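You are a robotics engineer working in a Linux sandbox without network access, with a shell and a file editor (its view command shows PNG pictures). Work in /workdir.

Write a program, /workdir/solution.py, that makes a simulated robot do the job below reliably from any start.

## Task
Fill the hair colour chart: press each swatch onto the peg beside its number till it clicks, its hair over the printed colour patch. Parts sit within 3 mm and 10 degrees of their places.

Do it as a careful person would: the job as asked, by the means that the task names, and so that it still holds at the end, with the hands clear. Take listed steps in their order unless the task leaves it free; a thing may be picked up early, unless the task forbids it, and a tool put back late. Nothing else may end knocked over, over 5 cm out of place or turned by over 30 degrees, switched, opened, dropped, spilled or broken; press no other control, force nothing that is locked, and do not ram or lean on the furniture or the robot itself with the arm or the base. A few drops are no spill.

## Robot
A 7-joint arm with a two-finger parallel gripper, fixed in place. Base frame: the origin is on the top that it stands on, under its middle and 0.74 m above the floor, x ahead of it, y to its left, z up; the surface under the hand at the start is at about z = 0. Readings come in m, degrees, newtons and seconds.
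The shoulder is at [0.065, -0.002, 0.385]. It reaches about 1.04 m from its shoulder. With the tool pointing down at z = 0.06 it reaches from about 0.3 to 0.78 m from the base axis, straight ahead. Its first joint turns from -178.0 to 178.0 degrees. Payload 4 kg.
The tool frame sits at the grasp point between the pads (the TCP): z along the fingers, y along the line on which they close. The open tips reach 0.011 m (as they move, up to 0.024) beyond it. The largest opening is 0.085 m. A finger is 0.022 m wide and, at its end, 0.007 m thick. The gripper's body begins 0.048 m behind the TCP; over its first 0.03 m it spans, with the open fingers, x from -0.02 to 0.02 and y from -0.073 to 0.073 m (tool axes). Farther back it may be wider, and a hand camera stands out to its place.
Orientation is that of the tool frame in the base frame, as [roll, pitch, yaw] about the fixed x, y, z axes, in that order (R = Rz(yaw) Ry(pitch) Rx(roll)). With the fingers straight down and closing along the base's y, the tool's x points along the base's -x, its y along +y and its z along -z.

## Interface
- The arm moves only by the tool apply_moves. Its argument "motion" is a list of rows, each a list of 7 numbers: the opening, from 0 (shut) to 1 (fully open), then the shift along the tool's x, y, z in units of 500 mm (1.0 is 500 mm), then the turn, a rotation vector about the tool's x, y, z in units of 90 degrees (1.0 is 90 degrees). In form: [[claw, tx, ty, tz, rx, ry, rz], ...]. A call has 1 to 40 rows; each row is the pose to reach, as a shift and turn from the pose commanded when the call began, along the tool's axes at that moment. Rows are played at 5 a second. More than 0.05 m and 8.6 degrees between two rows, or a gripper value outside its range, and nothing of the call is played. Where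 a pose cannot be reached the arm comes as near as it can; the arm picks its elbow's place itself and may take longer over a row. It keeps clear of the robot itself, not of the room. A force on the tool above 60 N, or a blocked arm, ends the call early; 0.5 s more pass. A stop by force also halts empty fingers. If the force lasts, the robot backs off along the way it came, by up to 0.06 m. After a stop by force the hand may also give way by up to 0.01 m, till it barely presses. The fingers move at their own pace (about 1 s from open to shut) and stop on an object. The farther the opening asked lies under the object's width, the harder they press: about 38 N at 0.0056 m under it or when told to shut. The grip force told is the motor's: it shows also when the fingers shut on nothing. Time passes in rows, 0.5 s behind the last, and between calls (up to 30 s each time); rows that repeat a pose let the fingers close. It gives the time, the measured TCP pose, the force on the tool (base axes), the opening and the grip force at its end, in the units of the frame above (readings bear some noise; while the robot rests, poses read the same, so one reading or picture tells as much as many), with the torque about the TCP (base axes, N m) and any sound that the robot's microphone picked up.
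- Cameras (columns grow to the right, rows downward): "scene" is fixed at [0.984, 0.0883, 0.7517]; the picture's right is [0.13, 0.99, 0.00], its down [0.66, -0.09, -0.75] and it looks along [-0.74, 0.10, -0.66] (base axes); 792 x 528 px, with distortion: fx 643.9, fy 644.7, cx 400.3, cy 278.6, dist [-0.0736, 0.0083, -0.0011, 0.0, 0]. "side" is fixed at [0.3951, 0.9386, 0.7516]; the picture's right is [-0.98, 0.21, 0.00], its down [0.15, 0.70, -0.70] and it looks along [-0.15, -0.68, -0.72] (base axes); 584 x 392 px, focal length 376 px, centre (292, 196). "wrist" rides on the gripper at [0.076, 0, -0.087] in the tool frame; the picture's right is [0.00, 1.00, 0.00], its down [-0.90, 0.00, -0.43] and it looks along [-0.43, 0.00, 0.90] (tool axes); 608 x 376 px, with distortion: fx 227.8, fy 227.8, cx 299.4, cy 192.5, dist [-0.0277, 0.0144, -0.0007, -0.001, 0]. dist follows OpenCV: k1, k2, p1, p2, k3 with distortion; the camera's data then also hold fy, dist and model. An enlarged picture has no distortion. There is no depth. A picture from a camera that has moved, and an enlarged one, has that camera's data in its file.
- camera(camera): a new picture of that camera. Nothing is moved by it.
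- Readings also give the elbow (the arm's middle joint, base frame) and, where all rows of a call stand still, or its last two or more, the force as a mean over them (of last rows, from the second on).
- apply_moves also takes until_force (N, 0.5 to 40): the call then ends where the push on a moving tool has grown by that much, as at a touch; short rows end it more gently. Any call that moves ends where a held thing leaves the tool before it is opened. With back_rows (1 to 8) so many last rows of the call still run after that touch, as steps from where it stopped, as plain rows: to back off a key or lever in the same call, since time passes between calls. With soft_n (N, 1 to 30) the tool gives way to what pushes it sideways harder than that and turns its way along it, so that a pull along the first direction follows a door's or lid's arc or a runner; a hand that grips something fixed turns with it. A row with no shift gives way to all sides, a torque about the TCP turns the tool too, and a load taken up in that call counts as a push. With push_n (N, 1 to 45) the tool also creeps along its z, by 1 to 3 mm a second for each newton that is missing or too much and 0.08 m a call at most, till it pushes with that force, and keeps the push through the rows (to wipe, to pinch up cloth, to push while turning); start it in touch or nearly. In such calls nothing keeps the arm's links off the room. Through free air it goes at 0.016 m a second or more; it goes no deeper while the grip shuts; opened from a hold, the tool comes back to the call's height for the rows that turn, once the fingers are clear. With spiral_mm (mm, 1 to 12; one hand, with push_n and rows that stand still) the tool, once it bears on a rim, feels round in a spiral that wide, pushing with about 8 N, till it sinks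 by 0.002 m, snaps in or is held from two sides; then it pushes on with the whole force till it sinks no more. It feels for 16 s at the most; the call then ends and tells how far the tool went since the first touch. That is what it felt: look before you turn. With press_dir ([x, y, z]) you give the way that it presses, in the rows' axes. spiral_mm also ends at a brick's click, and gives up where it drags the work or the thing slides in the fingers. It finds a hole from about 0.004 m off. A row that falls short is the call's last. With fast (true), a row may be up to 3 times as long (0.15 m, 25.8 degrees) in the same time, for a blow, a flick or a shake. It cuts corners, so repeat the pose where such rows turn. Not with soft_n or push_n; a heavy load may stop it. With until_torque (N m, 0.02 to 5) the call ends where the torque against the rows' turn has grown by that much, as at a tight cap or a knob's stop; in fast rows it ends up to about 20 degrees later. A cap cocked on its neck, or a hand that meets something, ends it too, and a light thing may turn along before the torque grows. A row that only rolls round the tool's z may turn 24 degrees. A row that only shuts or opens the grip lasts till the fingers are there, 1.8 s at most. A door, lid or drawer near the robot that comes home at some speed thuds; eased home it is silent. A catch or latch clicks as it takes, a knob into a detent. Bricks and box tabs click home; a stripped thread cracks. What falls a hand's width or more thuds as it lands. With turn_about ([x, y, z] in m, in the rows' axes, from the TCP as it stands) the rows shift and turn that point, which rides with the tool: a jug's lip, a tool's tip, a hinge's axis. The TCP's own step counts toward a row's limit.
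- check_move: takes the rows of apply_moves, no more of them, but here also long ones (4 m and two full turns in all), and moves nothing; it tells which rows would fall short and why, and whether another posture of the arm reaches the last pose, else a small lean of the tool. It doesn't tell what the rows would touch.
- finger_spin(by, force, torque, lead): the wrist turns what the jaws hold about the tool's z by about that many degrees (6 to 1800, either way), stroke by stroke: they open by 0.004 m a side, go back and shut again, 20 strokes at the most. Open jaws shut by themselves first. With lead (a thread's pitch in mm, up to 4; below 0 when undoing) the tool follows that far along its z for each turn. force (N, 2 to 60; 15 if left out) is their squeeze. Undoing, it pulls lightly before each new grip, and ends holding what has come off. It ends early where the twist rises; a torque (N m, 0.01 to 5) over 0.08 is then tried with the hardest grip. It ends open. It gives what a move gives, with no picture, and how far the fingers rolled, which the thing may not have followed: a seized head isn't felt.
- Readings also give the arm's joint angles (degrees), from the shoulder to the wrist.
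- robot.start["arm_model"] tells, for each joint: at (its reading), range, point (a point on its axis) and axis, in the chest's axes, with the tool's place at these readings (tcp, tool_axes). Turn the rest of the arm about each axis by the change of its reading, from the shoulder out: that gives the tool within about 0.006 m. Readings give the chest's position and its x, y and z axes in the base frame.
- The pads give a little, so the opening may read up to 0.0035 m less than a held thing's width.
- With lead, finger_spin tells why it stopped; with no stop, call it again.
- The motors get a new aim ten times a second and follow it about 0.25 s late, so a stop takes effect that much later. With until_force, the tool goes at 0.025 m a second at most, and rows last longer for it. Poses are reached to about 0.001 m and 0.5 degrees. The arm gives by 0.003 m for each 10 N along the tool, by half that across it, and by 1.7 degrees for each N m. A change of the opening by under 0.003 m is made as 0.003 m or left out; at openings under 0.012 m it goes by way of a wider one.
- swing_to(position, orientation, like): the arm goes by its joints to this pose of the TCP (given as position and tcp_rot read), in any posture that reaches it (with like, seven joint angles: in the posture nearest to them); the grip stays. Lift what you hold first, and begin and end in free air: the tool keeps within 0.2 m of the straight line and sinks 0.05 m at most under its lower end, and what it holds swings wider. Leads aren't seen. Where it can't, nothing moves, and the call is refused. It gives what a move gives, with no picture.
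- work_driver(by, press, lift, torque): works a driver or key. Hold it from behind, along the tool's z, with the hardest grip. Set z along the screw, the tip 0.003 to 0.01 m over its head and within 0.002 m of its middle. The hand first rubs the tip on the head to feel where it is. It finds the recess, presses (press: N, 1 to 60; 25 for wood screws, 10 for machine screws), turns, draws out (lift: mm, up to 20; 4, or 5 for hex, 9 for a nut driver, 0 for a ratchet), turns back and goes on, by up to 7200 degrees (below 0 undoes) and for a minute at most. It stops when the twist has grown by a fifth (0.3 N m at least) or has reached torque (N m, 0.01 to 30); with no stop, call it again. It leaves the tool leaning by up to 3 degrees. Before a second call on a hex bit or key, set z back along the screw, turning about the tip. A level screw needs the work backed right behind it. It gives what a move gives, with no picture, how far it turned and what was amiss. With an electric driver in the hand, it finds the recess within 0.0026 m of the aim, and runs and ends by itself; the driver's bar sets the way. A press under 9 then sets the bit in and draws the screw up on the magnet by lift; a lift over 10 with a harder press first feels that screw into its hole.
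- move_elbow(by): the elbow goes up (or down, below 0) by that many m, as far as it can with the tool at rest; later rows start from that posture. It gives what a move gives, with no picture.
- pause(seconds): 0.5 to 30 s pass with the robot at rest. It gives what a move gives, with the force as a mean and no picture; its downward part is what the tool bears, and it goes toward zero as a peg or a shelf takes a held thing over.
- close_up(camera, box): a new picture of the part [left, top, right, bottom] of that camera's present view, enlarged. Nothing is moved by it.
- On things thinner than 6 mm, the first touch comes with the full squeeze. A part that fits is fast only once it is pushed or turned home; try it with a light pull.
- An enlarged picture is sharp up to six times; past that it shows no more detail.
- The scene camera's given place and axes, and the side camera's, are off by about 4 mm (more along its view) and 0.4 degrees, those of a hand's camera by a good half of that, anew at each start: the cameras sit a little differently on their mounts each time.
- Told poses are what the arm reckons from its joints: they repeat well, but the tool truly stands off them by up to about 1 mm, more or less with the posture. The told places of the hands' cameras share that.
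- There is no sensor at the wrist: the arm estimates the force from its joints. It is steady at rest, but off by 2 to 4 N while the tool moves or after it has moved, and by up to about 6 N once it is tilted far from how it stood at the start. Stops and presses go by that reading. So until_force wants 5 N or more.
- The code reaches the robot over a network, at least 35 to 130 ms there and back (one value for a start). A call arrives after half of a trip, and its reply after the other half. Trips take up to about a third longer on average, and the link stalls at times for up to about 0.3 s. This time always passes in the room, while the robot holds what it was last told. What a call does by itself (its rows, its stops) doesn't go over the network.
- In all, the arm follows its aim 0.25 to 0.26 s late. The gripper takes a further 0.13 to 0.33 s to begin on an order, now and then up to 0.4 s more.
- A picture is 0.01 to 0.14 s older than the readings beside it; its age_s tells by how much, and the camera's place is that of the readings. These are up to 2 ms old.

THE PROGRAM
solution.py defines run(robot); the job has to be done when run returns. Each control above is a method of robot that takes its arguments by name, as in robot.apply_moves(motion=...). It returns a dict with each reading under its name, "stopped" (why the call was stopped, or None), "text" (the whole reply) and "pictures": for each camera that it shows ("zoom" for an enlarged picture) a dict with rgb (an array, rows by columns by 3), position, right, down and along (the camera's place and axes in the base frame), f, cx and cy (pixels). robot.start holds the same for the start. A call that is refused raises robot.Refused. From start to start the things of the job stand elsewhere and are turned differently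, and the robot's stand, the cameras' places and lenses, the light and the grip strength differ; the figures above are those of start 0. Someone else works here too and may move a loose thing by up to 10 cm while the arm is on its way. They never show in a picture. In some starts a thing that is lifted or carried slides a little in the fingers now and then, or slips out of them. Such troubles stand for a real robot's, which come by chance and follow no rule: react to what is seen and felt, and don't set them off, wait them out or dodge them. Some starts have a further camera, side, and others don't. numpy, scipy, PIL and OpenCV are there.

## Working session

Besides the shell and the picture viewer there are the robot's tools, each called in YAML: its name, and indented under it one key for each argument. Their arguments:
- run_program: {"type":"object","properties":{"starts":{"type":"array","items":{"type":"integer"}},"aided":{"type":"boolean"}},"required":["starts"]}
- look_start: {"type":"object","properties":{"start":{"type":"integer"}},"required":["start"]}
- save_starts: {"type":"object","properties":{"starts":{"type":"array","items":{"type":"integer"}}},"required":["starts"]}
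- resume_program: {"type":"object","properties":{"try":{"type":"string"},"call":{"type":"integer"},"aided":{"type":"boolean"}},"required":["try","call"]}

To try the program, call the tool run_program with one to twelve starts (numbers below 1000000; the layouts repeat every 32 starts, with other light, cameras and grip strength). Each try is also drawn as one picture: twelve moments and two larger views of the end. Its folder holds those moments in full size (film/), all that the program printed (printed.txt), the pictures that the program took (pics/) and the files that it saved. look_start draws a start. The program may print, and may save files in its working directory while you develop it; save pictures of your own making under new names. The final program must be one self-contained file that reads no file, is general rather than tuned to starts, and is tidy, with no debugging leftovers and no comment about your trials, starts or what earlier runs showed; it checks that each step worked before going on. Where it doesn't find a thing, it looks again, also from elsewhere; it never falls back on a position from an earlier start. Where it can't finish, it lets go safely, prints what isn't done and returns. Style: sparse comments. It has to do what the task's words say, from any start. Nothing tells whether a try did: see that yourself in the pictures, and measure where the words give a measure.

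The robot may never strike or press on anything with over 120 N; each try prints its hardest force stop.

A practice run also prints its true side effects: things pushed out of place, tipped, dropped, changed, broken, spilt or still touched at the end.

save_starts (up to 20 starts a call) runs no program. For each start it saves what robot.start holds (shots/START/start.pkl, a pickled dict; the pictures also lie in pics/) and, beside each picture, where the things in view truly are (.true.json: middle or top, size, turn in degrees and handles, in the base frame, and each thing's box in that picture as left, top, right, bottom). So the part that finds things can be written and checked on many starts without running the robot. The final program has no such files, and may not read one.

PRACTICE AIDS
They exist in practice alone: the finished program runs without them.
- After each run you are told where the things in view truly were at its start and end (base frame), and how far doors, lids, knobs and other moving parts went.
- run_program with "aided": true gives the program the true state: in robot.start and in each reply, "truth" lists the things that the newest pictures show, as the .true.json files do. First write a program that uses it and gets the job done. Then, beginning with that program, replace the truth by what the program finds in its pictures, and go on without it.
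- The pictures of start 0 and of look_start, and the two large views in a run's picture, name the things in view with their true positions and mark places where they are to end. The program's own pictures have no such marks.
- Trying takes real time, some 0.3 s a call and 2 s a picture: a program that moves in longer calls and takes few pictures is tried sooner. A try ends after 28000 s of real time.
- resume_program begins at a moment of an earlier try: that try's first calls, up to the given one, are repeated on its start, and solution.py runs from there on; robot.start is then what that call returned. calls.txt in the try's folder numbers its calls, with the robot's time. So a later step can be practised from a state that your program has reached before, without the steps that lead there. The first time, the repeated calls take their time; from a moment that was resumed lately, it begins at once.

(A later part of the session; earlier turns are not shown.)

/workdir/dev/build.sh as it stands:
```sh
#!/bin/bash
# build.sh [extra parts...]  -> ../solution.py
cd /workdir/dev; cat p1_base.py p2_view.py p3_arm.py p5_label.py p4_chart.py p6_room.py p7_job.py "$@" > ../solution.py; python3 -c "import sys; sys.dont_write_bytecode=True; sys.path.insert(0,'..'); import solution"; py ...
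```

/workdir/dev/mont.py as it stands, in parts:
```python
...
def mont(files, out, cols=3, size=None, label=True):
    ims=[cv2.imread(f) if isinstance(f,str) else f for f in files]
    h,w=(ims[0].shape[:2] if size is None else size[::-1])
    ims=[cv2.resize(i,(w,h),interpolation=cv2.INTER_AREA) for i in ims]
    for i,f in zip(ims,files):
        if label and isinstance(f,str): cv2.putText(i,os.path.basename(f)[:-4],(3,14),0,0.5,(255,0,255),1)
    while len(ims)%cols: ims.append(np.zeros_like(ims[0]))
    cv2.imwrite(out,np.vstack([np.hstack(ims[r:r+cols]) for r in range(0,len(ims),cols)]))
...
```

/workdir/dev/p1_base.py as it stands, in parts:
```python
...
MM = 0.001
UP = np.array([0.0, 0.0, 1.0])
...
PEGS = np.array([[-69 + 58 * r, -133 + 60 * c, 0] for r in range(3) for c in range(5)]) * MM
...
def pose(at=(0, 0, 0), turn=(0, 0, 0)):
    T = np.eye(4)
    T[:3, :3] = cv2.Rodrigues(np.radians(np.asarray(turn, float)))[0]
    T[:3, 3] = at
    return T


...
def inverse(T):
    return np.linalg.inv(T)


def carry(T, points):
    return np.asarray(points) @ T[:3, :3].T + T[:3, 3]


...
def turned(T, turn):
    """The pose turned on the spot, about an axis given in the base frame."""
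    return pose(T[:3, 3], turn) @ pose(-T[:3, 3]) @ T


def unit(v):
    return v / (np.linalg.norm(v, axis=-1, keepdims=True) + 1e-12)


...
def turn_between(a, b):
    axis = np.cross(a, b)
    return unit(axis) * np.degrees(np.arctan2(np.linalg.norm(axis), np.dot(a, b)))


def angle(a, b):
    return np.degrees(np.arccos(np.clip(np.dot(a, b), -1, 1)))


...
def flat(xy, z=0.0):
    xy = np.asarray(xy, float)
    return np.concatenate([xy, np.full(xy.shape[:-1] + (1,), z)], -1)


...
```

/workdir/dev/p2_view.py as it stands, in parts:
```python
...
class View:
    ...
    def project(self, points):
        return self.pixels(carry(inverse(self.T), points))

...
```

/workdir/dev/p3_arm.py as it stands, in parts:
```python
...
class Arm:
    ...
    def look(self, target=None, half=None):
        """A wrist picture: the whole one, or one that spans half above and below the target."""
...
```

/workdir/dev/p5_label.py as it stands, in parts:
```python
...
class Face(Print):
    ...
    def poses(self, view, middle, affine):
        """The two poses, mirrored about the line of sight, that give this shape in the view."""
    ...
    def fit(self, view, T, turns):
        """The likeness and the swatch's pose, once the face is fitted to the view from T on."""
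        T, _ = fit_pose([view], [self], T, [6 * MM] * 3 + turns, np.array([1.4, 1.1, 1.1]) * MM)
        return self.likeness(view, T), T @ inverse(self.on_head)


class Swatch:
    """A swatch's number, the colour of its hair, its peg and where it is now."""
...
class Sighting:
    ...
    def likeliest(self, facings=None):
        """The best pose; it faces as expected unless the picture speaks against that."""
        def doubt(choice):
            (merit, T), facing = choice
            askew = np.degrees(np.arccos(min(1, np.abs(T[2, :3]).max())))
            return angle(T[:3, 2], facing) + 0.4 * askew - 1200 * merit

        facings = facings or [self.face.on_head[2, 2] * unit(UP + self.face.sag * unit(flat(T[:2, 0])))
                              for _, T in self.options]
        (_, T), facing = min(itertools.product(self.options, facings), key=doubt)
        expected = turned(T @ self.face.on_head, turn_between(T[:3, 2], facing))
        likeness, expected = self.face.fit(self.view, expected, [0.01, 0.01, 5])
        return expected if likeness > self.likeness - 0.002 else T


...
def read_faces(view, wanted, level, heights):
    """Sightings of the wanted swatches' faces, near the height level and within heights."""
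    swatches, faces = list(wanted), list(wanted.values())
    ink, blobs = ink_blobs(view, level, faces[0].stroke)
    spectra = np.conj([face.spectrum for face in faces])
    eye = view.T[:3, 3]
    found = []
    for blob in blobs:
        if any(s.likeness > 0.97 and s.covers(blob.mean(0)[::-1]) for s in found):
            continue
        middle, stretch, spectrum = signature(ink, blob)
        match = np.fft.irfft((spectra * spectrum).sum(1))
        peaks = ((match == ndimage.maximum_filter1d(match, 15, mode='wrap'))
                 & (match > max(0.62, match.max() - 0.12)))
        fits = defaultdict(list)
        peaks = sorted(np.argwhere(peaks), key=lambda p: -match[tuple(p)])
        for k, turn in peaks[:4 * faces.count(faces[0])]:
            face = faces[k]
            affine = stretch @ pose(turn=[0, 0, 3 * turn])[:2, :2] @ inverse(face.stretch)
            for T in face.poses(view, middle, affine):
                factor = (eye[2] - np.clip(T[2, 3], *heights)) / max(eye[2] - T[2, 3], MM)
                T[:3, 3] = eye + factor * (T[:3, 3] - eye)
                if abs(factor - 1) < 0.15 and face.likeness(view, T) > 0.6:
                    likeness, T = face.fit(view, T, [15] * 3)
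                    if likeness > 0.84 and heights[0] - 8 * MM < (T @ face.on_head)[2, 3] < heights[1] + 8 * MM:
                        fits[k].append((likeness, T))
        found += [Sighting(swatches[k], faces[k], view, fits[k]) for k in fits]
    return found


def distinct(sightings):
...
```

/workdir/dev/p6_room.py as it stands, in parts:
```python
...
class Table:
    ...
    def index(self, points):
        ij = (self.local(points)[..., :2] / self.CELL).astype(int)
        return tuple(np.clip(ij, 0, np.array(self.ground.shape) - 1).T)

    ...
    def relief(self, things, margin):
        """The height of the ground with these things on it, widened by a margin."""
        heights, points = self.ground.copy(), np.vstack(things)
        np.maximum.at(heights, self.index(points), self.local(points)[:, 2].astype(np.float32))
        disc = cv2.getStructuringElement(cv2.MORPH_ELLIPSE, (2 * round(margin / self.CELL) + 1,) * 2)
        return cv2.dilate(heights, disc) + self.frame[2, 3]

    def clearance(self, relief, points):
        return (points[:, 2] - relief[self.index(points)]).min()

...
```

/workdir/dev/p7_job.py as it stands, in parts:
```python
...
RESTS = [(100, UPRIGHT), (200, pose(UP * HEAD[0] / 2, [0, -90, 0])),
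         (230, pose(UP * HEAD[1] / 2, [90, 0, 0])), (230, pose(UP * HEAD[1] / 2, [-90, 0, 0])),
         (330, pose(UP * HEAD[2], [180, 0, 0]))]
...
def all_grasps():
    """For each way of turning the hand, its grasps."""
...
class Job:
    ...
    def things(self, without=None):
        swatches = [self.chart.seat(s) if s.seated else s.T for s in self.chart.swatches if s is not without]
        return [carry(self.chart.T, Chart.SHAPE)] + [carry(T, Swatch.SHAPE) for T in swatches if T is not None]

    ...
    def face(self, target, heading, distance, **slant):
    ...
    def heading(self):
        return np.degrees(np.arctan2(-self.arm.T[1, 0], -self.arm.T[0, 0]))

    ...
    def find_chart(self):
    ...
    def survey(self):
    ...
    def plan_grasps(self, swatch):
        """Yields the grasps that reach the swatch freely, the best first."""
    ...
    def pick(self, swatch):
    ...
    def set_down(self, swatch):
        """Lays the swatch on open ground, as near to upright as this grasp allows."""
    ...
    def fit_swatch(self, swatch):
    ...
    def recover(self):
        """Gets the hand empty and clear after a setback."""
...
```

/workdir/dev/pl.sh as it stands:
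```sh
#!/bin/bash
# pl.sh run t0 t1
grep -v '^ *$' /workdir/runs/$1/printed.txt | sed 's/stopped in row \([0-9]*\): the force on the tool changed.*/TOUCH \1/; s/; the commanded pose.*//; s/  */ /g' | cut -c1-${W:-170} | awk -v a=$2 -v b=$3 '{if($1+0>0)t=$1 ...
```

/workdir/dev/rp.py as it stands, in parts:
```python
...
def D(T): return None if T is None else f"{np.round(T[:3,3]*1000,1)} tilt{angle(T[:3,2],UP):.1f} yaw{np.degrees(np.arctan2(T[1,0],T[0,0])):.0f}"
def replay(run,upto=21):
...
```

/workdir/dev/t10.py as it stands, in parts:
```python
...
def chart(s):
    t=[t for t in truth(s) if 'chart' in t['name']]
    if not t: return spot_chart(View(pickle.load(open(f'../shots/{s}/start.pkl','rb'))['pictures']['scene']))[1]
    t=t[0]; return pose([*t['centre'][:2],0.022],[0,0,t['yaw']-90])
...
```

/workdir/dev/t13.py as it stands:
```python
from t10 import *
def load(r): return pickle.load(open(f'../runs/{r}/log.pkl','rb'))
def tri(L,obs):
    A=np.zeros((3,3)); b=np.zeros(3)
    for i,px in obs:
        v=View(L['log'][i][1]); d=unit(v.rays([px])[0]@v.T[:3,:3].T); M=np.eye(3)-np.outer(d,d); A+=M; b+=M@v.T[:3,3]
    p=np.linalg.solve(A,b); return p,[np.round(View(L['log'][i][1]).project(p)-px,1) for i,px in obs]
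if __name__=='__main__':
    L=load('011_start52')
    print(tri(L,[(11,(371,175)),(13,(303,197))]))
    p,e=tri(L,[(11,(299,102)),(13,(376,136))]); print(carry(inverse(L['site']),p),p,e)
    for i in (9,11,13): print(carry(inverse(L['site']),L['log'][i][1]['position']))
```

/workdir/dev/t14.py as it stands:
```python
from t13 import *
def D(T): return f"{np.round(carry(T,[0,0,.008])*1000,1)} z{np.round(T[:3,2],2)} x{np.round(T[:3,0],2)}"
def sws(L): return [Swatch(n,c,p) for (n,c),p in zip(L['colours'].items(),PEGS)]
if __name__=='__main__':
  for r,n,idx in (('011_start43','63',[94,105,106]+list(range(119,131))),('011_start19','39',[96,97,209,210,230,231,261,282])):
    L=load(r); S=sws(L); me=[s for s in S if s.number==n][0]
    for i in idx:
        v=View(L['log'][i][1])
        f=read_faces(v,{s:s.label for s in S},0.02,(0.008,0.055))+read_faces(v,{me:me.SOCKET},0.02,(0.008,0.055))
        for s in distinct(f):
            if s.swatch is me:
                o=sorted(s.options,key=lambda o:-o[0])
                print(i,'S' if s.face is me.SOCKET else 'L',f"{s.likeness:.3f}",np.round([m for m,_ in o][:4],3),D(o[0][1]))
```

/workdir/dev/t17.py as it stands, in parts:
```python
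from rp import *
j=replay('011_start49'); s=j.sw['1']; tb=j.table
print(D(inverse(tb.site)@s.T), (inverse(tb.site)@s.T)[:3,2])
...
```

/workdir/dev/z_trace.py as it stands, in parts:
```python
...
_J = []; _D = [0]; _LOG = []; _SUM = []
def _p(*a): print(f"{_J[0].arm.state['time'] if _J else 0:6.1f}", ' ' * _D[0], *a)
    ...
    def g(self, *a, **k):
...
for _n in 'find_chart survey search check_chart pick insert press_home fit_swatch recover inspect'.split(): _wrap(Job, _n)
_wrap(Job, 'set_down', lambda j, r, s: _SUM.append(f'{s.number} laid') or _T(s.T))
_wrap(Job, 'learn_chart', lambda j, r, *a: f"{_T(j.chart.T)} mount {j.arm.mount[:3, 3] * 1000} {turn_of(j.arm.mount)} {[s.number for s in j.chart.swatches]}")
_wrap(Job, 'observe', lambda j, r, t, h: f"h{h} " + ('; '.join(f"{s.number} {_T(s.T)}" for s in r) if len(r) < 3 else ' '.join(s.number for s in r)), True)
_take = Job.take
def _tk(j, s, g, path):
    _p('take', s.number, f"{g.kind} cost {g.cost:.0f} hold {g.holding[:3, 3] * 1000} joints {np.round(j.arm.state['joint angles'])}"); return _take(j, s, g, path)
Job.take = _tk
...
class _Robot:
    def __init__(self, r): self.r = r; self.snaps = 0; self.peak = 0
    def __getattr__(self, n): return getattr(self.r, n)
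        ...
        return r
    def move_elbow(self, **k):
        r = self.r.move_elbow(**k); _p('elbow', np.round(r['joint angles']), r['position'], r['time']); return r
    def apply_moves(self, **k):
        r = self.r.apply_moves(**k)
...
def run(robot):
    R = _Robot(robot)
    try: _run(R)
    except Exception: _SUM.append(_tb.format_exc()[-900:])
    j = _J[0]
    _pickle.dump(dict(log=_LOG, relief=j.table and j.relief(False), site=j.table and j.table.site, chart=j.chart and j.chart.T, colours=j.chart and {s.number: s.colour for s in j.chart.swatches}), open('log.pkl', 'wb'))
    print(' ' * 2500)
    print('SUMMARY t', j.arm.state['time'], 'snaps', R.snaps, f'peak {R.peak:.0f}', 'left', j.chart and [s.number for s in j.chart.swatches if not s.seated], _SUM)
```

```bash
cd /workdir/dev; cat > t18.py <<'E'
from rp import *
R=[]
for r in sys.argv[1:]:
    j=replay('011_start'+r); rel=j.table.relief(j.things()[:1],0)
    for i,(t,p) in enumerate(j.L['log'][9:110],9):
        v=View(p)
        if v.f[0]<300 or p['tool'][2,3]<0.07: continue
        if np.abs(carry(inverse(j.chart.T),p['tool'][:3,3]))[1]<0.165: continue
        for s in distinct(read_faces(v,j.chart.labels,0.024,(0.008,0.04))):
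            T=s.likeliest(); pts=carry(T,Swatch.SHAPE); h=rel[j.table.index(pts)]
            if h.max()>0.015: continue
            n=unit(UP+0.06*unit(flat(T[:2,0]))); l,_=s.face.fit(v,turned(T@s.face.on_head,turn_between(T[:3,2],n)),[.01,.01,5])
            free=min((o[1] for o in s.options),key=lambda T:angle(T[:3,2],n))
            R.append((int(r),i,int(s.swatch.number),np.ptp(h)<.001,s.grain*1000,s.likeness-l,angle(free[:3,2],n),angle(T[:3,2],n)))
np.save(f'/tmp/r{sys.argv[1]}.npy',R)
E
python3 t18.py 4 19 34 42 & python3 t18.py 46 49 57 60; wait; python3 - <<'E'
import numpy as np
np.set_printoptions(suppress=True,precision=4,linewidth=150)
R=np.vstack([np.load('/tmp/r4.npy'),np.load('/tmp/r46.npy')])
for lo,hi in (0,.2),(.2,.45),(.45,2):
  for one in 0,1:
    m=(R[:,4]>lo)&(R[:,4]<=hi)&((R[:,2]<10)==one); F=R[m&(R[:,3]==1)]; E=R[m&(R[:,3]==0)&(R[:,6]>9)]
    print(lo,one,len(F),np.percentile(F[:,5],[50,90,98,100]),'tilt err',np.percentile(F[:,6],[50,90,100]).round(1),'| tilted',len(E),np.percentile(E[:,5],[0,10,30,50]))
print(R[(R[:,3]==1)&(R[:,7]>10)])
E
```

```text
0 0 60 [0.     0.0004 0.0066 0.0081] tilt err [0.4 1.2 3.6] | tilted 8 [0.0449 0.0723 0.1227 0.169 ]
0 1 19 [0.0001 0.0008 0.0032 0.0045] tilt err [0.6 1.8 4.4] | tilted 6 [0.0041 0.0064 0.0095 0.0189]
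0.2 0 102 [0.0001 0.0005 0.0068 0.9356] tilt err [ 0.5  1.2 66.1] | tilted 12 [0.0448 0.0875 0.1331 0.3309]
0.2 1 23 [0.0005 0.0037 0.0128 0.0149] tilt err [1.3 3.9 7.6] | tilted 6 [0.0033 0.0058 0.0098 0.0245]
0.45 0 176 [-0.      0.0006  0.0026  0.0067] tilt err [ 2.5  6.9 13.4] | tilted 25 [0.0893 0.1206 0.232  0.3344]
0.45 1 37 [-0.0006  0.0023  0.0046  0.0061] tilt err [ 7.3 14.4 20.7] | tilted 16 [-0.0055 -0.0019  0.0024  0.0181]
[[19.     96.     39.      1.      0.374   0.9356 66.1135 89.2751]
 [34.     16.      7.      1.      0.65    0.0021 12.0358 12.0358]]
```

```bash
cd /workdir/dev; sed -i 's/likeness > self.likeness - 0.002 else/likeness > self.likeness - 0.001 - 8 * self.grain else/' p5_label.py
python3 - <<'E'
s=open('z_trace.py').read()
s=s.replace("lambda j, r, t, h: f\"h{h} \"","lambda j, r, t, h, u=None: f\"h{h} \"")
s=s.replace("def _tk(j, s, g, path):","def _tk(j, s, g, *a):").replace("_take(j, s, g, path)","_take(j, s, g, *a)")
s=s.replace('''    def move_elbow(self, **k):
        r = self.r.move_elbow(**k); _p('elbow', np.round(r['joint angles']), r['position'], r['time']); return r
''','''    def swing_to(self, **k):
        was = np.round(_J[0].arm.state['joint angles'])
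        try: r = self.r.swing_to(**k)
        except self.r.Refused as e: _p('SWING REFUSED', e); _SUM.append('swing refused'); raise
        _p('swing', was, np.round(r['joint angles']), r['position'], r['time'], r['stopped']); self.swings += 1; return r
''').replace("self.snaps = 0;","self.snaps = self.swings = 0;").replace("'snaps', R.snaps,","'snaps', R.snaps, 'swings', R.swings,")
s=s.replace("relief=j.table and j.relief(False)","taken=j.table and np.packbits(j.table.taken)")
s=s.replace("_SUM.append(f'{s.number} laid')","_SUM.append(f'{s.number} laid {j.grasp.kind[0]}{j.grasp.kind[1]}')")
open('z_trace.py','w').write(s)
E
cat > z_hard.py <<'E'


def _work(self, numbers):
    for n in numbers:
        s = next(s for s in self.chart.swatches if s.number == n)
        for _ in range(4):
            try:
                self.fit_swatch(s); break
            except Setback as e:
                print(f'Swatch {n}: {e}'); self.recover()
def _upset(self, n, chain):
    s = next(s for s in self.chart.swatches if s.number == n)
    keep, rests = self.grasps, list(RESTS)
    try:
        for k in chain:
            RESTS[:] = [rests[k]]
            self.grasps = all_grasps()
            self.pick(s); self.set_down(s)
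            if self.face(s.last_seen, self.heading(), 0.2): self.arm.look(s.last_seen, 0.05)
    except Setback as e:
        print('UPSET FAILED', e); _SUM.append(f'upset {n} {e}'); self.recover()
    finally:
        self.grasps = keep; RESTS[:] = rests
    s.T = None
def _fill(self):
    self.find_chart(); self.survey()
    one = next(s for s in self.chart.swatches if s.number == '1')
    hard = [s.number for s in self.chart.swatches if s.T is None or not any(g.seats and g.kind[2] == 0 for g in itertools.islice(self.plan_grasps(s), 1))]
    _SUM.append(f'hard {hard}')
    if hard: return _work(self, hard)
    for n, chain in ('10', [1, 4]), ('48', [2]), ('7', [1]):
        _upset(self, n, chain); _work(self, [n])
Job.fill = _fill
E
./build.sh z_hard.py z_trace.py
```

```text
1574 ../solution.py
```

run_program:
  starts: [46,49,52,19,0]

```text
start 46: the program ran to its end; ended at 125 s after 100 calls; force stops 0; side effects: none; picture: runs/012_start46/film.png
truly, at the start (base frame, m): black hair swatch middle [0.459, -0.085, 0.011], turned 153.0 degrees; chestnut hair swatch middle [0.392, 0.053, 0.016], turned -20.0 degrees; ash hair swatch middle [0.386, 0.564, 0.016], turned 85.0 degrees; golden hair swatch middle [0.386, 0.111, 0.016], turned 95.0 degrees; blonde hair swatch middle [0.393, 0.698, 0.016], turned 121.0 degrees; cherry hair swatch middle [0.386, 0.511, 0.016], turned 94.0 degrees; copper hair swatch middle [0.253, 0.548, 0.016], turned -11.0 degrees; honey hair swatch middle [0.249, 0.051, 0.016], turned 23.0 degrees; slate hair swatch middle [0.296, -0.002, 0.016], turned 89.0 degrees; silver hair swatch middle [0.296, 0.62, 0.016], turned 82.0 degrees; rose hair swatch middle [0.276, -0.052, 0.016], turned 71.0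 degrees; violet hair swatch middle [0.296, 0.109, 0.016], turned 88.0 degrees; navy hair swatch middle [0.374, 0.628, 0.016], turned -86.0 degrees; lagoon hair swatch middle [0.388, -0.009, 0.016], turned -107.0 degrees; moss hair swatch middle [0.232, 0.679, 0.013], turned -64.0 degrees
truly, at the end (base frame, m): black hair swatch middle [0.292, 0.177, 0.03], turned 90.0 degrees; chestnut hair swatch middle [0.392, 0.053, 0.016], turned -20.0 degrees; ash hair swatch middle [0.386, 0.564, 0.016], turned 85.0 degrees; golden hair swatch middle [0.386, 0.111, 0.016], turned 95.0 degrees; blonde hair swatch middle [0.393, 0.698, 0.016], turned 121.0 degrees; cherry hair swatch middle [0.386, 0.511, 0.016], turned 94.0 degrees; copper hair swatch middle [0.253, 0.548, 0.016], turned -11.0 degrees; honey hair swatch middle [0.35, 0.297, 0.03], turned 90.0 degrees; slate hair swatch middle [0.296, -0.002, 0.016], turned 89.0 degrees; silver hair swatch middle [0.296, 0.62, 0.016], turned 82.0 degrees; rose hair swatch middle [0.276, -0.052, 0.016], turned 71.0 degrees; violet hair swatch middle [0.296, 0.109, 0.016], turned 88.0 degrees; navy hair swatch middle [0.374, 0.628, 0.016], turned -86.0 degrees; lagoon hair swatch middle [0.388, -0.009, 0.016], turned -107.0 degrees; moss hair swatch middle [0.232, 0.679, 0.013], turned -64.0 degrees; hair colour chart middle [0.345, 0.31, 0.019], turned 90.0 degrees
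                                                                                                                                                                                                                                                                                                                                                                                                                                                                                                                                                                                                                                                                                                                                                                                                                                                                                                                                                                                                                                                                                                                                                                                                                                                                                                                                                                                                                                                                                                                                                                                                                                                                                                                                                                                                                                                                                                                                                                                                                                                                                                                                                                                                                                                                                                                                                                                                                                   
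SUMMARY t 124.8 snaps 2 swings 0 peak 31 left ['4', '7', '8', '10', '26', '34', '45', '48', '52', '57', '63', '71', '75'] ["hard ['1', '39']", '1 laid head32']

start 49: the program ran to its end; ended at 162 s after 135 calls; force stops 0; side effects: none; picture: runs/012_start49/film.png
truly, at the start (base frame, m): black hair swatch middle [0.388, -0.185, 0.016], turned 110.0 degrees; chestnut hair swatch middle [0.391, -0.031, 0.016], turned 14.0 degrees; ash hair swatch middle [0.375, 0.444, 0.016], turned 68.0 degrees; golden hair swatch middle [0.487, 0.074, 0.008], turned 26.0 degrees; blonde hair swatch middle [0.336, 0.579, 0.016], turned 93.0 degrees; cherry hair swatch middle [0.313, 0.409, 0.016], turned 5.0 degrees; copper hair swatch middle [0.189, 0.444, 0.013], turned 59.0 degrees; honey hair swatch middle [0.246, -0.045, 0.016], turned 95.0 degrees; slate hair swatch middle [0.246, -0.102, 0.016], turned 89.0 degrees; silver hair swatch middle [0.246, 0.52, 0.016], turned 82.0 degrees; rose hair swatch middle [0.246, -0.156, 0.016], turned 98.0 degrees; violet hair swatch middle [0.246, 0.009, 0.016], turned 88.0 degrees; navy hair swatch middle [0.336, 0.523, 0.016], turned 95.0 degrees; lagoon hair swatch middle [0.336, -0.101, 0.016], turned 95.0 degrees; moss hair swatch middle [0.246, 0.58, 0.016], turned 95.0 degrees; hair colour chart middle [0.295, 0.21, 0.019], turned 90.0 degrees
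truly, at the end (base frame, m): black hair swatch middle [0.241, 0.077, 0.03], turned 90.0 degrees; chestnut hair swatch middle [0.241, 0.137, 0.03], turned 90.0 degrees; ash hair swatch middle [0.375, 0.444, 0.016], turned 68.0 degrees; golden hair swatch middle [0.241, 0.257, 0.03], turned 90.0 degrees; blonde hair swatch middle [0.336, 0.579, 0.016], turned 93.0 degrees; cherry hair swatch middle [0.313, 0.409, 0.016], turned 5.0 degrees; copper hair swatch middle [0.189, 0.444, 0.013], turned 59.0 degrees; honey hair swatch middle [0.246, -0.045, 0.016], turned 95.0 degrees; slate hair swatch middle [0.246, -0.102, 0.016], turned 89.0 degrees; silver hair swatch middle [0.246, 0.52, 0.016], turned 82.0 degrees; rose hair swatch middle [0.246, -0.156, 0.016], turned 98.0 degrees; violet hair swatch middle [0.246, 0.009, 0.016], turned 88.0 degrees; navy hair swatch middle [0.336, 0.523, 0.016], turned 95.0 degrees; lagoon hair swatch middle [0.336, -0.101, 0.016], turned 95.0 degrees; moss hair swatch middle [0.246, 0.58, 0.016], turned 95.0 degrees; hair colour chart middle [0.295, 0.21, 0.019], turned 90.0 degrees
                                                                                                                                                                                                                                                                                                                                                                                                                                                                                                                                                                                                                                                                                                                                                                                                                                                                                                                                                                                                                                                                                                                                                                                                                                                                                                            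                                                                                                                                                                                                                                                                                                                                                                                                                                                                                                                                                                                                                                                                                                                                                                                                                                                                                                                                                                                                                                                                                                                       
SUMMARY t 162.4 snaps 3 swings 1 peak 31 left ['7', '10', '26', '34', '39', '45', '48', '52', '57', '63', '71', '75'] ["hard ['1', '4', '8']", '1 laid ends32']

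start 52: the program ran to its end; ended at 196 s after 163 calls; force stops 0; side effects: none; picture: runs/012_start52/film.png
truly, at the start (base frame, m): black hair swatch middle [0.197, -0.207, 0.016], turned 48.0 degrees; chestnut hair swatch middle [0.316, -0.175, 0.014], turned -119.0 degrees; ash hair swatch middle [0.685, 0.182, 0.012], turned 167.0 degrees; golden hair swatch middle [0.316, -0.088, 0.016], turned 50.0 degrees; blonde hair swatch middle [0.718, 0.313, 0.016], turned 48.0 degrees; cherry hair swatch middle [0.599, 0.195, 0.016], turned 49.0 degrees; copper hair swatch middle [0.575, 0.298, 0.016], turned 48.0 degrees; honey hair swatch middle [0.211, -0.07, 0.016], turned 179.0 degrees; slate hair swatch middle [0.172, -0.105, 0.016], turned 44.0 degrees; silver hair swatch middle [0.578, 0.376, 0.015], turned -70.0 degrees; rose hair swatch middle [0.142, -0.145, 0.016], turned 5.0 degrees; violet hair swatch middle [0.251, -0.026, 0.016], turned 43.0 degrees; navy hair swatch middle [0.678, 0.274, 0.016], turned 50.0 degrees; lagoon hair swatch middle [0.237, -0.167, 0.016], turned 50.0 degrees; moss hair swatch middle [0.654, 0.377, 0.016], turned 50.0 degrees
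truly, at the end (base frame, m): black hair swatch middle [0.296, 0.025, 0.03], turned 45.0 degrees; chestnut hair swatch middle [0.317, -0.175, 0.014], turned -119.0 degrees; ash hair swatch middle [0.685, 0.182, 0.012], turned 166.0 degrees; golden hair swatch middle [0.316, -0.088, 0.016], turned 50.0 degrees; blonde hair swatch middle [0.718, 0.313, 0.016], turned 48.0 degrees; cherry hair swatch middle [0.599, 0.195, 0.016], turned 49.0 degrees; copper hair swatch middle [0.575, 0.298, 0.016], turned 48.0 degrees; honey hair swatch middle [0.422, 0.069, 0.03], turned 45.0 degrees; slate hair swatch middle [0.464, 0.111, 0.03], turned 45.0 degrees; silver hair swatch middle [0.578, 0.376, 0.015], turned -69.0 degrees; rose hair swatch middle [0.378, -0.057, 0.03], turned 45.0 degrees; violet hair swatch middle [0.251, -0.026, 0.016], turned 43.0 degrees; navy hair swatch middle [0.678, 0.274, 0.016], turned 50.0 degrees; lagoon hair swatch middle [0.237, -0.167, 0.016], turned 50.0 degrees; moss hair swatch middle [0.655, 0.377, 0.016], turned 50.0 degrees; hair colour chart middle [0.428, 0.081, 0.019], turned 45.0 degrees
                                                                                                                                                                                                                                                                                                                                                                                                                                                                                                                                                                                                                                                                                                                                                                                                                                                                                                                                                                                                                                                                                                                                                                                                                                                                                                    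                                                                                                                                                                                                                                                                                                                                                                                                                                                                                                                                                                                                                                                                                                                                                                                                                                                                                                                                                                                                                                                                                                                              
SUMMARY t 195.8 snaps 4 swings 1 peak 44 left ['4', '7', '8', '10', '26', '34', '48', '57', '63', '71', '75'] ["hard ['1', '39', '45', '52']", '52 laid ends45']

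start 19: the program ran to its end; ended at 219 s after 165 calls; force stops 0; side effects: none; picture: runs/012_start19/film.png
truly, at the start (base frame, m): black hair swatch middle [0.386, -0.107, 0.016], turned 93.0 degrees; chestnut hair swatch middle [0.456, 0.006, 0.013], turned 68.0 degrees; ash hair swatch middle [0.419, 0.506, 0.016], turned 141.0 degrees; golden hair swatch middle [0.386, 0.061, 0.016], turned 95.0 degrees; blonde hair swatch middle [0.386, 0.629, 0.016], turned 93.0 degrees; cherry hair swatch middle [0.341, 0.449, 0.016], turned -88.0 degrees; copper hair swatch middle [0.296, 0.517, 0.016], turned 93.0 degrees; honey hair swatch middle [0.231, -0.034, 0.011], turned -75.0 degrees; slate hair swatch middle [0.316, -0.07, 0.016], turned 44.0 degrees; silver hair swatch middle [0.224, 0.587, 0.011], turned -34.0 degrees; rose hair swatch middle [0.266, -0.138, 0.016], turned -156.0 degrees; violet hair swatch middle [0.316, 0.04, 0.016], turned 4.0 degrees; navy hair swatch middle [0.386, 0.573, 0.016], turned 95.0 degrees; lagoon hair swatch middle [0.416, -0.062, 0.016], turned -77.0 degrees; moss hair swatch middle [0.296, 0.63, 0.016], turned 95.0 degrees; hair colour chart middle [0.345, 0.26, 0.019], turned 90.0 degrees
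truly, at the end (base frame, m): black hair swatch middle [0.292, 0.127, 0.03], turned 90.0 degrees; chestnut hair swatch middle [0.457, 0.006, 0.013], turned 68.0 degrees; ash hair swatch middle [0.419, 0.506, 0.016], turned 141.0 degrees; golden hair swatch middle [0.386, 0.061, 0.016], turned 95.0 degrees; blonde hair swatch middle [0.386, 0.629, 0.016], turned 93.0 degrees; cherry hair swatch middle [0.35, 0.127, 0.03], turned 90.0 degrees; copper hair swatch middle [0.296, 0.517, 0.016], turned 93.0 degrees; honey hair swatch middle [0.231, -0.034, 0.011], turned -75.0 degrees; slate hair swatch middle [0.316, -0.07, 0.016], turned 44.0 degrees; silver hair swatch middle [0.35, 0.367, 0.03], turned 91.0 degrees; rose hair swatch middle [0.267, -0.138, 0.016], turned -156.0 degrees; violet hair swatch middle [0.316, 0.04, 0.016], turned 4.0 degrees; navy hair swatch middle [0.386, 0.573, 0.016], turned 95.0 degrees; lagoon hair swatch middle [0.416, -0.061, 0.016], turned -77.0 degrees; moss hair swatch middle [0.296, 0.63, 0.016], turned 95.0 degrees; hair colour chart middle [0.345, 0.26, 0.019], turned 90.0 degrees
                                                                                                                                                                                                                                                                                                                                                                                                                                                                                                                                                                                                                                                                                                                                                                                                                                                                                                                                                                                                                                                                                                                                                                                                                                                                                                          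                                                                                                                                                                                                                                                                                                                                                                                                                                                                                                                                                                                                                                                                                                                                                                                                                                                                                                                                                                                                            
SUMMARY t 219.3 snaps 3 swings 2 peak 39 left ['4', '7', '8', '10', '34', '39', '45', '52', '57', '63', '71', '75'] ["hard ['1', '26', '39', '48']", '39@150: the jaws missed it', '39@164: the jaws missed it', '39@174: the jaws missed it', '39@187: the jaws missed it']

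start 0: the program ran to its end; ended at 149 s after 117 calls; force stops 0; side effects: none; picture: runs/012_start0/film.png
truly, at the start (base frame, m): black hair swatch middle [0.415, -0.071, 0.016], turned -99.0 degrees; chestnut hair swatch middle [0.386, 0.004, 0.016], turned 90.0 degrees; ash hair swatch middle [0.386, 0.514, 0.016], turned 85.0 degrees; golden hair swatch middle [0.456, 0.041, 0.011], turned 168.0 degrees; blonde hair swatch middle [0.321, 0.629, 0.016], turned -139.0 degrees; cherry hair swatch middle [0.363, 0.462, 0.016], turned 45.0 degrees; copper hair swatch middle [0.247, 0.506, 0.015], turned -38.0 degrees; honey hair swatch middle [0.301, -0.01, 0.016], turned -79.0 degrees; slate hair swatch middle [0.229, -0.056, 0.012], turned -96.0 degrees; silver hair swatch middle [0.296, 0.57, 0.016], turned 82.0 degrees; rose hair swatch middle [0.283, -0.123, 0.016], turned -147.0 degrees; violet hair swatch middle [0.296, 0.059, 0.016], turned 88.0 degrees; navy hair swatch middle [0.386, 0.573, 0.016], turned 95.0 degrees; lagoon hair swatch middle [0.358, -0.054, 0.016], turned 5.0 degrees; moss hair swatch middle [0.253, 0.637, 0.016], turned -169.0 degrees; hair colour chart middle [0.345, 0.26, 0.019], turned 90.0 degrees
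truly, at the end (base frame, m): black hair swatch middle [0.415, -0.071, 0.016], turned -99.0 degrees; chestnut hair swatch middle [0.386, 0.004, 0.016], turned 90.0 degrees; ash hair swatch middle [0.386, 0.514, 0.016], turned 85.0 degrees; golden hair swatch middle [0.292, 0.307, 0.03], turned 90.0 degrees; blonde hair swatch middle [0.321, 0.629, 0.016], turned -139.0 degrees; cherry hair swatch middle [0.364, 0.462, 0.016], turned 45.0 degrees; copper hair swatch middle [0.247, 0.506, 0.015], turned -38.0 degrees; honey hair swatch middle [0.301, -0.01, 0.016], turned -79.0 degrees; slate hair swatch middle [0.35, 0.307, 0.03], turned 90.0 degrees; silver hair swatch middle [0.296, 0.57, 0.016], turned 82.0 degrees; rose hair swatch middle [0.408, 0.127, 0.03], turned 90.0 degrees; violet hair swatch middle [0.296, 0.059, 0.016], turned 88.0 degrees; navy hair swatch middle [0.386, 0.573, 0.016], turned 95.0 degrees; lagoon hair swatch middle [0.358, -0.054, 0.016], turned 5.0 degrees; moss hair swatch middle [0.253, 0.637, 0.016], turned -169.0 degrees; hair colour chart middle [0.345, 0.26, 0.019], turned 90.0 degrees
                                                                                                                                                                                                                                                                                                                                                                                                                                                                                                                                                                                                                                                                                                                                                                                                                                                                                                                                                                                                                                                                                                                                                                                                                                                                                                       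                                                                                                                                                                                                                                                                                                                                                                                                                                                                                                                                                                                                                                                                                                                                                                                                                                                                                                                                                                                                                                                                                                                                             
SUMMARY t 149.4 snaps 3 swings 1 peak 40 left ['1', '4', '7', '10', '26', '34', '39', '48', '57', '63', '71', '75'] ["hard ['8', '45', '52']"]
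```

```bash
cd /workdir; W=170 dev/pl.sh 012_start19 95 190 | grep -v -e recover -e fit_sw | head -60; grep -h swing runs/012_*/printed.txt | grep -v SUMM | sed 's/  */ /g'
```

```text
#28  95.0 track -> True [344.8 260.5 22.7] tilt0.1 yaw0.2 legible 7
#29  95.0 measure_hold 26 -> [-0.1 -2. 28.2] z [-0. 6.9] y -0.3 w 0.0248
 97.8 settle -> [ 0.1 -0.4 0.1] 0.2deg F[0.6, 0.9, -0.2] w 0.0248
 100.7 feel -> [334.1 125.1 52.4] F[0.1, 1.1, 1.3] TOUCH 11
 100.7 on_peg 26 -> True [-0.2 -0.4 1.6] [-0.1 0.1 0.1]
 101.8 grip -> 0.0332 F[0.3, 1.2, -0.2]
#30  103.1 observe -> h0.022 26 [334. 127.5 23.8] tilt0.1 yaw0.3
 103.1 on_peg 26 -> True [-0.2 0. 1.2] [-0.1 0.1 0.1]
 103.1 press_home 26
 106.6 feel -> [334.3 127.7 63.2] F[-0.8, -1.5, 2.0] TOUCH 5
 106.6 move [334.1 127.3 62. ] [-1.0, -3.1, 36.6] 0.0 heard: snap
 109.6 search 39
#31  120.3 observe 39 -> h0.07 45 [305.3 -57.6 9. ] tilt3.4 yaw-46.3
#32  122.3 observe 39 -> h0.07 45 [305. -58.1 9.1] tilt3.4 yaw-46.1
#33  133.8 observe 39 -> h0.07 34 [279.8 516. 9.1] tilt3.4 yaw3.8; 39 [348.9 398.8 53.5] tilt106.5 yaw2.7
 133.8 pick 39
 136.5 swing [ 24. 46. -59. 85. 40. 72. 128.] [ 62. 32. 10. 87. -6. 62. 115.] [0.3403, 0.4145, 0.2803] 140.4 None
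 142.7 take 39 ('faces', 45, 0, 0) cost 4 hold [ 16.2 -10.6 8. ] joints [ 44. 81. 1. 29. -15. 107. 132.]
 147.2 grip -> 0.0 F[0.6, -1.2, -0.8]
 148.6 grip -> 0.0268 F[0.6, -1.1, -0.8]
Swatch 39: the jaws missed it
 150.2 pick 39
 156.4 take 39 ('faces', 45, 0, 180) cost 4 hold [ 16.2 -10.6 8. ] joints [ 49. 82. 26. 28. -36. 110. -42.]
 161.3 grip -> 0.0 F[0.7, -1.1, 0.5]
 162.5 grip -> 0.0268 F[0.7, -1.1, 0.5]
Swatch 39: the jaws missed it
 164.2 pick 39
 166.1 take 39 ('faces', 8, 0, 180) cost 0 hold [ 2.6 -18.8 8. ] joints [ 82. 60. 40. 77. -25. 66. -42.]
 171.0 grip -> 0.0 F[-0.7, -1.1, -0.2]
 172.4 grip -> 0.0268 F[-0.6, -1.2, -0.3]
Swatch 39: the jaws missed it
 174.0 pick 39
 175.6 swing [ 88. 36. 43. 88. -26. 66. -40.] [ 70. 32. 14. 87. -8. 62. -55.] [0.2963, 0.4405, 0.2798] 177.6 None
 179.3 take 39 ('faces', 16, 0, 180) cost 0 hold [ 5.2 -18.2 8. ] joints [ 64. 59. 14. 68. -8. 71. -52.]
 184.2 grip -> 0.0 F[-0.9, -0.9, 1.4]
 185.6 grip -> 0.0268 F[-0.9, -0.8, 1.5]
Swatch 39: the jaws missed it
 187.2 pick 48
#34  190.0 observe -> h0.055 48 [234.1 600. 5.5] tilt20.5 yaw-122.4; 34 [279.6 516.2 8.8] tilt3.4 yaw3.9
#35  190.0 observe -> h0.022 48 [234. 599.7 4.7] tilt20.5 yaw-122.5
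 190.0 take 48 ('head', -8, -7, 0) cost 7 hold [-2.6 2.3 26.3] joints [ 82. 68. 4. 51. 7. 68. -28.]
 85.3 swing [ 9. 35. -69. 109. 37. 62. 87.] [ 51. 18. -4. 111. 2. 52. 109.] [0.2752, 0.3062, 0.2803] 88.9 None
 136.5 swing [ 24. 46. -59. 85. 40. 72. 128.] [ 62. 32. 10. 87. -6. 62. 115.] [0.3403, 0.4145, 0.2803] 140.4 None
 175.6 swing [ 88. 36. 43. 88. -26. 66. -40.] [ 70. 32. 14. 87. -8. 62. -55.] [0.2963, 0.4405, 0.2798] 177.6 None
 79.7 swing [ 53. 35. 38. 88. -23. 64. -101.] [ 38. 32. 13. 87. -8. 62. -104.] [0.4921, 0.2508, 0.2798] 81.6 None
 169.4 swing [ 42. 47. 69. 88. -44. 76. -103.] [ 16. 32. 17. 87. -10. 62. -101.] [0.5581, 0.0448, 0.2801] 172.5 None
```

```bash
cd /workdir/dev; cat > t19.py <<'E'
from rp import *
ims=[]
for r in sys.argv[1:]:
    j=replay(r,9); rel=j.table.relief(j.things()[:1],0); c=j.chart
    for i,(t,p) in enumerate(j.L['log'][9:],9):
        v=View(p)
        if v.f[0]<300 or p['tool'][2,3]<0.1: continue
        S=[c.swatches[(i*3+k)%15] for k in range(3)] if r[:3]=='011' else [j.sw['39']]
        px=v.project(carry(c.T,PEGS+UP*0.004))
        F=distinct([s for s in read_faces(v,{s:s.SOCKET for s in S},0.02,(0.008,0.055)) if not any(map(s.covers,px))])
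        if F: F=[s for s in distinct(F+read_faces(v,c.labels,0.02,(0.008,0.055))) if s.face is Swatch.SOCKET]
        for s in F:
            T=s.likeliest()
            if np.linalg.norm(s.at[:2]-[.4,.508])<.025 and '43' in r or np.linalg.norm(s.at[:2]-[.228,-.017])<.025 and '19' in r: continue
            print(r,i,s.swatch.number,f'{s.likeness:.3f} {s.merit:.3f} afloat {j.table.clearance(rel,carry(T,Swatch.SHAPE))*1000:.0f} grain {s.grain*1000:.2f}',D(T))
            ims.append(cv2.getRectSubPix(p['rgb'][...,::-1].copy(),(int(.05/s.grain),)*2,tuple(map(float,v.project(s.at)))))
mont(ims[:48],f'../v/fp{len(sys.argv)}.png',12,(100,100))
E
(python3 t19.py 011_start43 > /tmp/a.txt & python3 t19.py 012_start19 011_start19 > /tmp/b.txt; wait); cat /tmp/a.txt /tmp/b.txt | sort -k5 -r | head -24; cat /tmp/a.txt /tmp/b.txt | wc -l
```

```text
011_start43 323 48 0.949 0.938 afloat -27 grain 0.31 [407.2 271.2  15.6] tilt117.6 yaw-162
011_start43 238 48 0.950 0.936 afloat -28 grain 0.31 [406.9 271.3  15.1] tilt117.1 yaw-162
011_start43 293 48 0.938 0.927 afloat 13 grain 0.34 [402.  270.5  56. ] tilt98.9 yaw180
011_start43 207 45 0.952 0.923 afloat -43 grain 0.42 [404.1 265.3  11.8] tilt110.9 yaw-14
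011_start43 171 10 0.951 0.922 afloat -24 grain 0.32 [362.8 384.2  30.1] tilt114.4 yaw-16
011_start19 57 45 0.946 0.921 afloat 7 grain 0.36 [401.2 220.9  51.6] tilt98.6 yaw-178
011_start43 322 45 0.947 0.920 afloat -23 grain 0.32 [364.1 384.7  31.2] tilt115.1 yaw-17
011_start43 117 45 0.949 0.919 afloat -6 grain 0.36 [374.  389.9  46.2] tilt113.3 yaw-13
011_start43 237 45 0.946 0.919 afloat -26 grain 0.32 [361.5 383.6  28.6] tilt114.4 yaw-17
011_start43 172 45 0.949 0.917 afloat -28 grain 0.31 [407.  271.4  14.9] tilt117.3 yaw-161
011_start43 166 10 0.944 0.916 afloat -1 grain 0.26 [332.9 410.3  50.5] tilt138.5 yaw-160
011_start19 86 10 0.946 0.915 afloat -45 grain 0.31 [398.7 223.9   9.4] tilt119.5 yaw22
011_start19 85 7 0.948 0.914 afloat -34 grain 0.33 [353.2 330.3  21.3] tilt110.2 yaw-14
011_start43 141 10 0.944 0.913 afloat 11 grain 0.40 [309.7 218.   53.8] tilt123.6 yaw171
011_start43 200 1 0.942 0.913 afloat -41 grain 0.40 [404.7 273.9  12.2] tilt122.4 yaw21
011_start43 158 52 0.945 0.912 afloat 8 grain 0.32 [367.7 452.4  49.8] tilt114.6 yaw172
011_start19 80 1 0.948 0.912 afloat 5 grain 0.25 [332.1 367.8  56.2] tilt140.2 yaw17
011_start43 341 10 0.944 0.911 afloat -20 grain 0.49 [430.  492.8   8. ] tilt160.9 yaw2
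011_start43 105 1 0.943 0.910 afloat 8 grain 0.32 [367.2 433.8  49.9] tilt112.3 yaw-173
011_start43 112 45 0.941 0.908 afloat 2 grain 0.25 [343.  464.3  46.2] tilt134.3 yaw13
011_start19 81 10 0.934 0.907 afloat 19 grain 0.32 [353.  239.1  58.4] tilt118.4 yaw89
011_start19 60 7 0.931 0.903 afloat 19 grain 0.58 [409.  223.6  55. ] tilt87.9 yaw-179
011_start43 279 63 0.945 0.902 afloat -11 grain 0.32 [364.3 384.4  31.6] tilt115.6 yaw163
011_start43 209 75 0.949 0.901 afloat 15 grain 0.36 [401.9 270.8  51.5] tilt89.7 yaw2
50
```

View /workdir/v/fp3.png

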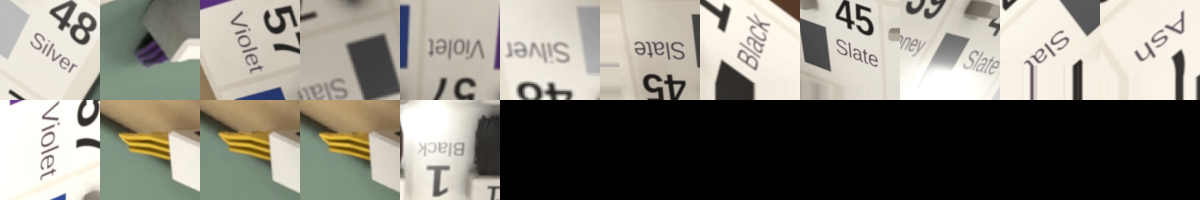

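```bash
cd /workdir/dev; python3 - <<'E'
s=open('p5_label.py').read()
i=s.index("        fits = defaultdict(list)"); j=s.index("        found += [Sighting")
s=s[:i]+'''        peaks = sorted(np.argwhere(peaks), key=lambda p: -match[tuple(p)])
        fits = defaultdict(list)
        for k, turn in peaks[:4]:
            face = faces[k]
            affine = stretch @ pose(turn=[0, 0, 3 * turn])[:2, :2] @ inverse(face.stretch)
            for T in face.poses(view, middle, affine):
                factor = (eye[2] - np.clip(T[2, 3], *heights)) / max(eye[2] - T[2, 3], MM)
                T[:3, 3] = eye + factor * (T[:3, 3] - eye)
                if abs(factor - 1) < 0.15 and face.likeness(view, T) > 0.6:
                    likeness, T = face.fit(view, T, [15] * 3)
                    if likeness > 0.84 and plausible(T @ face.on_head):
                        fits[k].append((likeness, T))
'''+s[j:]
s=s.replace('''    eye = view.T[:3, 3]
    found = []
''','''    eye = view.T[:3, 3]

    def plausible(T):
        return (heights[0] - 8 * MM < T[2, 3] < heights[1] + 8 * MM
                and angle(T[:3, 2], unit(eye - T[:3, 3])) < 71)

    found = []
''')
open('p5_label.py','w').write(s)
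s=open('t19.py').read()
s=s.replace("for s in read_faces(v,{s:s.SOCKET for s in S},0.02,(0.008,0.055))","for w in S[:1] for s in read_faces(v,{w:w.SOCKET},0.02,(0.008,0.055))")
open('t19.py','w').write(s)
E
(python3 t19.py 011_start43 > /tmp/a.txt & python3 t19.py 012_start19 011_start19 > /tmp/b.txt; wait); cat /tmp/a.txt /tmp/b.txt | sort -k5 -r | head -24; cat /tmp/a.txt /tmp/b.txt | wc -l; python3 t14.py | cut -c1-130 | tail -22
```

```text
011_start19 81 8 0.934 0.888 afloat -2 grain 0.32 [353.1 238.8  58.5] tilt118.6 yaw-91
011_start19 41 8 0.895 0.853 afloat -31 grain 0.48 [308.4  30.7   9.9] tilt125.7 yaw-9
2
94 S 0.989 [0.956 0.936 0.91  0.899] [401.2 500.5   0.5] z[-0.28 -0.12 -0.95] x[ 0.95  0.12 -0.3 ]
106 S 0.992 [0.968 0.968 0.915 0.915] [398.9 506.5  20.7] z[-0.28 -0.19 -0.94] x[ 0.94  0.12 -0.3 ]
120 S 0.995 [0.951 0.91  0.908 0.893] [399.8 509.9  16. ] z[-0.31 -0.02 -0.95] x[ 0.94  0.14 -0.31]
121 S 0.995 [0.955 0.924 0.906 0.903] [397.1 510.4  15.7] z[-0.32 -0.03 -0.95] x[ 0.94  0.13 -0.32]
122 S 0.996 [0.931 0.929 0.908 0.901] [401.2 506.6  21.1] z[-0.32 -0.04 -0.95] x[ 0.94  0.14 -0.32]
123 S 0.995 [0.966 0.954 0.912 0.911] [397.7 507.9  18. ] z[-0.3  -0.03 -0.95] x[ 0.94  0.14 -0.3 ]
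124 S 0.995 [0.958 0.914 0.913 0.881] [400.9 504.6  14.5] z[-0.31 -0.04 -0.95] x[ 0.94  0.13 -0.31]
125 S 0.993 [0.955 0.909 0.908 0.906] [399.  511.9  15.2] z[-0.3  -0.03 -0.95] x[ 0.94  0.13 -0.31]
128 S 0.990 [0.96  0.91  0.908 0.906] [399.7 502.6  13.6] z[-0.3  -0.03 -0.95] x[ 0.94  0.14 -0.3 ]
129 S 0.989 [0.965 0.961 0.912 0.909] [399.3 508.9  22.3] z[-0.29 -0.05 -0.95] x[ 0.94  0.14 -0.3 ]
130 S 0.996 [0.937 0.923 0.907 0.906] [400.1 506.   20.6] z[-0.31 -0.03 -0.95] x[ 0.94  0.14 -0.32]
96 L 0.971 [0.921 0.866] [227.7 -18.4  11.4] z[-0.99 -0.16  0.01] x[ 0.16 -0.98 -0.09]
97 S 0.956 [0.909 0.901 0.85  0.849] [222.2 -15.4   9.5] z[-1.   -0.06 -0.04] x[ 0.06 -0.99 -0.09]
210 S 0.940 [0.906 0.889 0.843 0.843] [225.4 -17.3  11. ] z[-0.99 -0.11  0.01] x[ 0.11 -0.99 -0.11]
231 S 0.963 [0.926 0.906 0.863 0.861] [225.5 -17.8  11.2] z[-0.99 -0.16  0.  ] x[ 0.16 -0.98 -0.1 ]
282 S 0.947 [0.914 0.893 0.851 0.848] [224.8 -17.4  10.9] z[-0.99 -0.11  0.01] x[ 0.11 -0.99 -0.1 ]Traceback (most recent call last):
  File "/workdir/dev/t19.py", line 17, in <module>
    mont(ims[:48],f'../v/fp{len(sys.argv)}.png',12,(100,100))
    ~~~~^^^^^^^^^^^^^^^^^^^^^^^^^^^^^^^^^^^^^^^^^^^^^^^^^^^^^
  File "/workdir/dev/mont.py", line 9, in mont
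    cv2.imwrite(out,np.vstack([np.hstack(ims[r:r+cols]) for r in range(0,len(ims),cols)]))
                    ~~~~~~~~~^^^^^^^^^^^^^^^^^^^^^^^^^^^^^^^^^^^^^^^^^^^^^^^^^^^^^^^^^^^^
    return _nx.concatenate(arrs, 0, dtype=dtype, casting=casting)
           ~~~~~~~~~~~~~~~^^^^^^^^^^^^^^^^^^^^^^^^^^^^^^^^^^^^^^^
ValueError: need at least one array to concatenate
```

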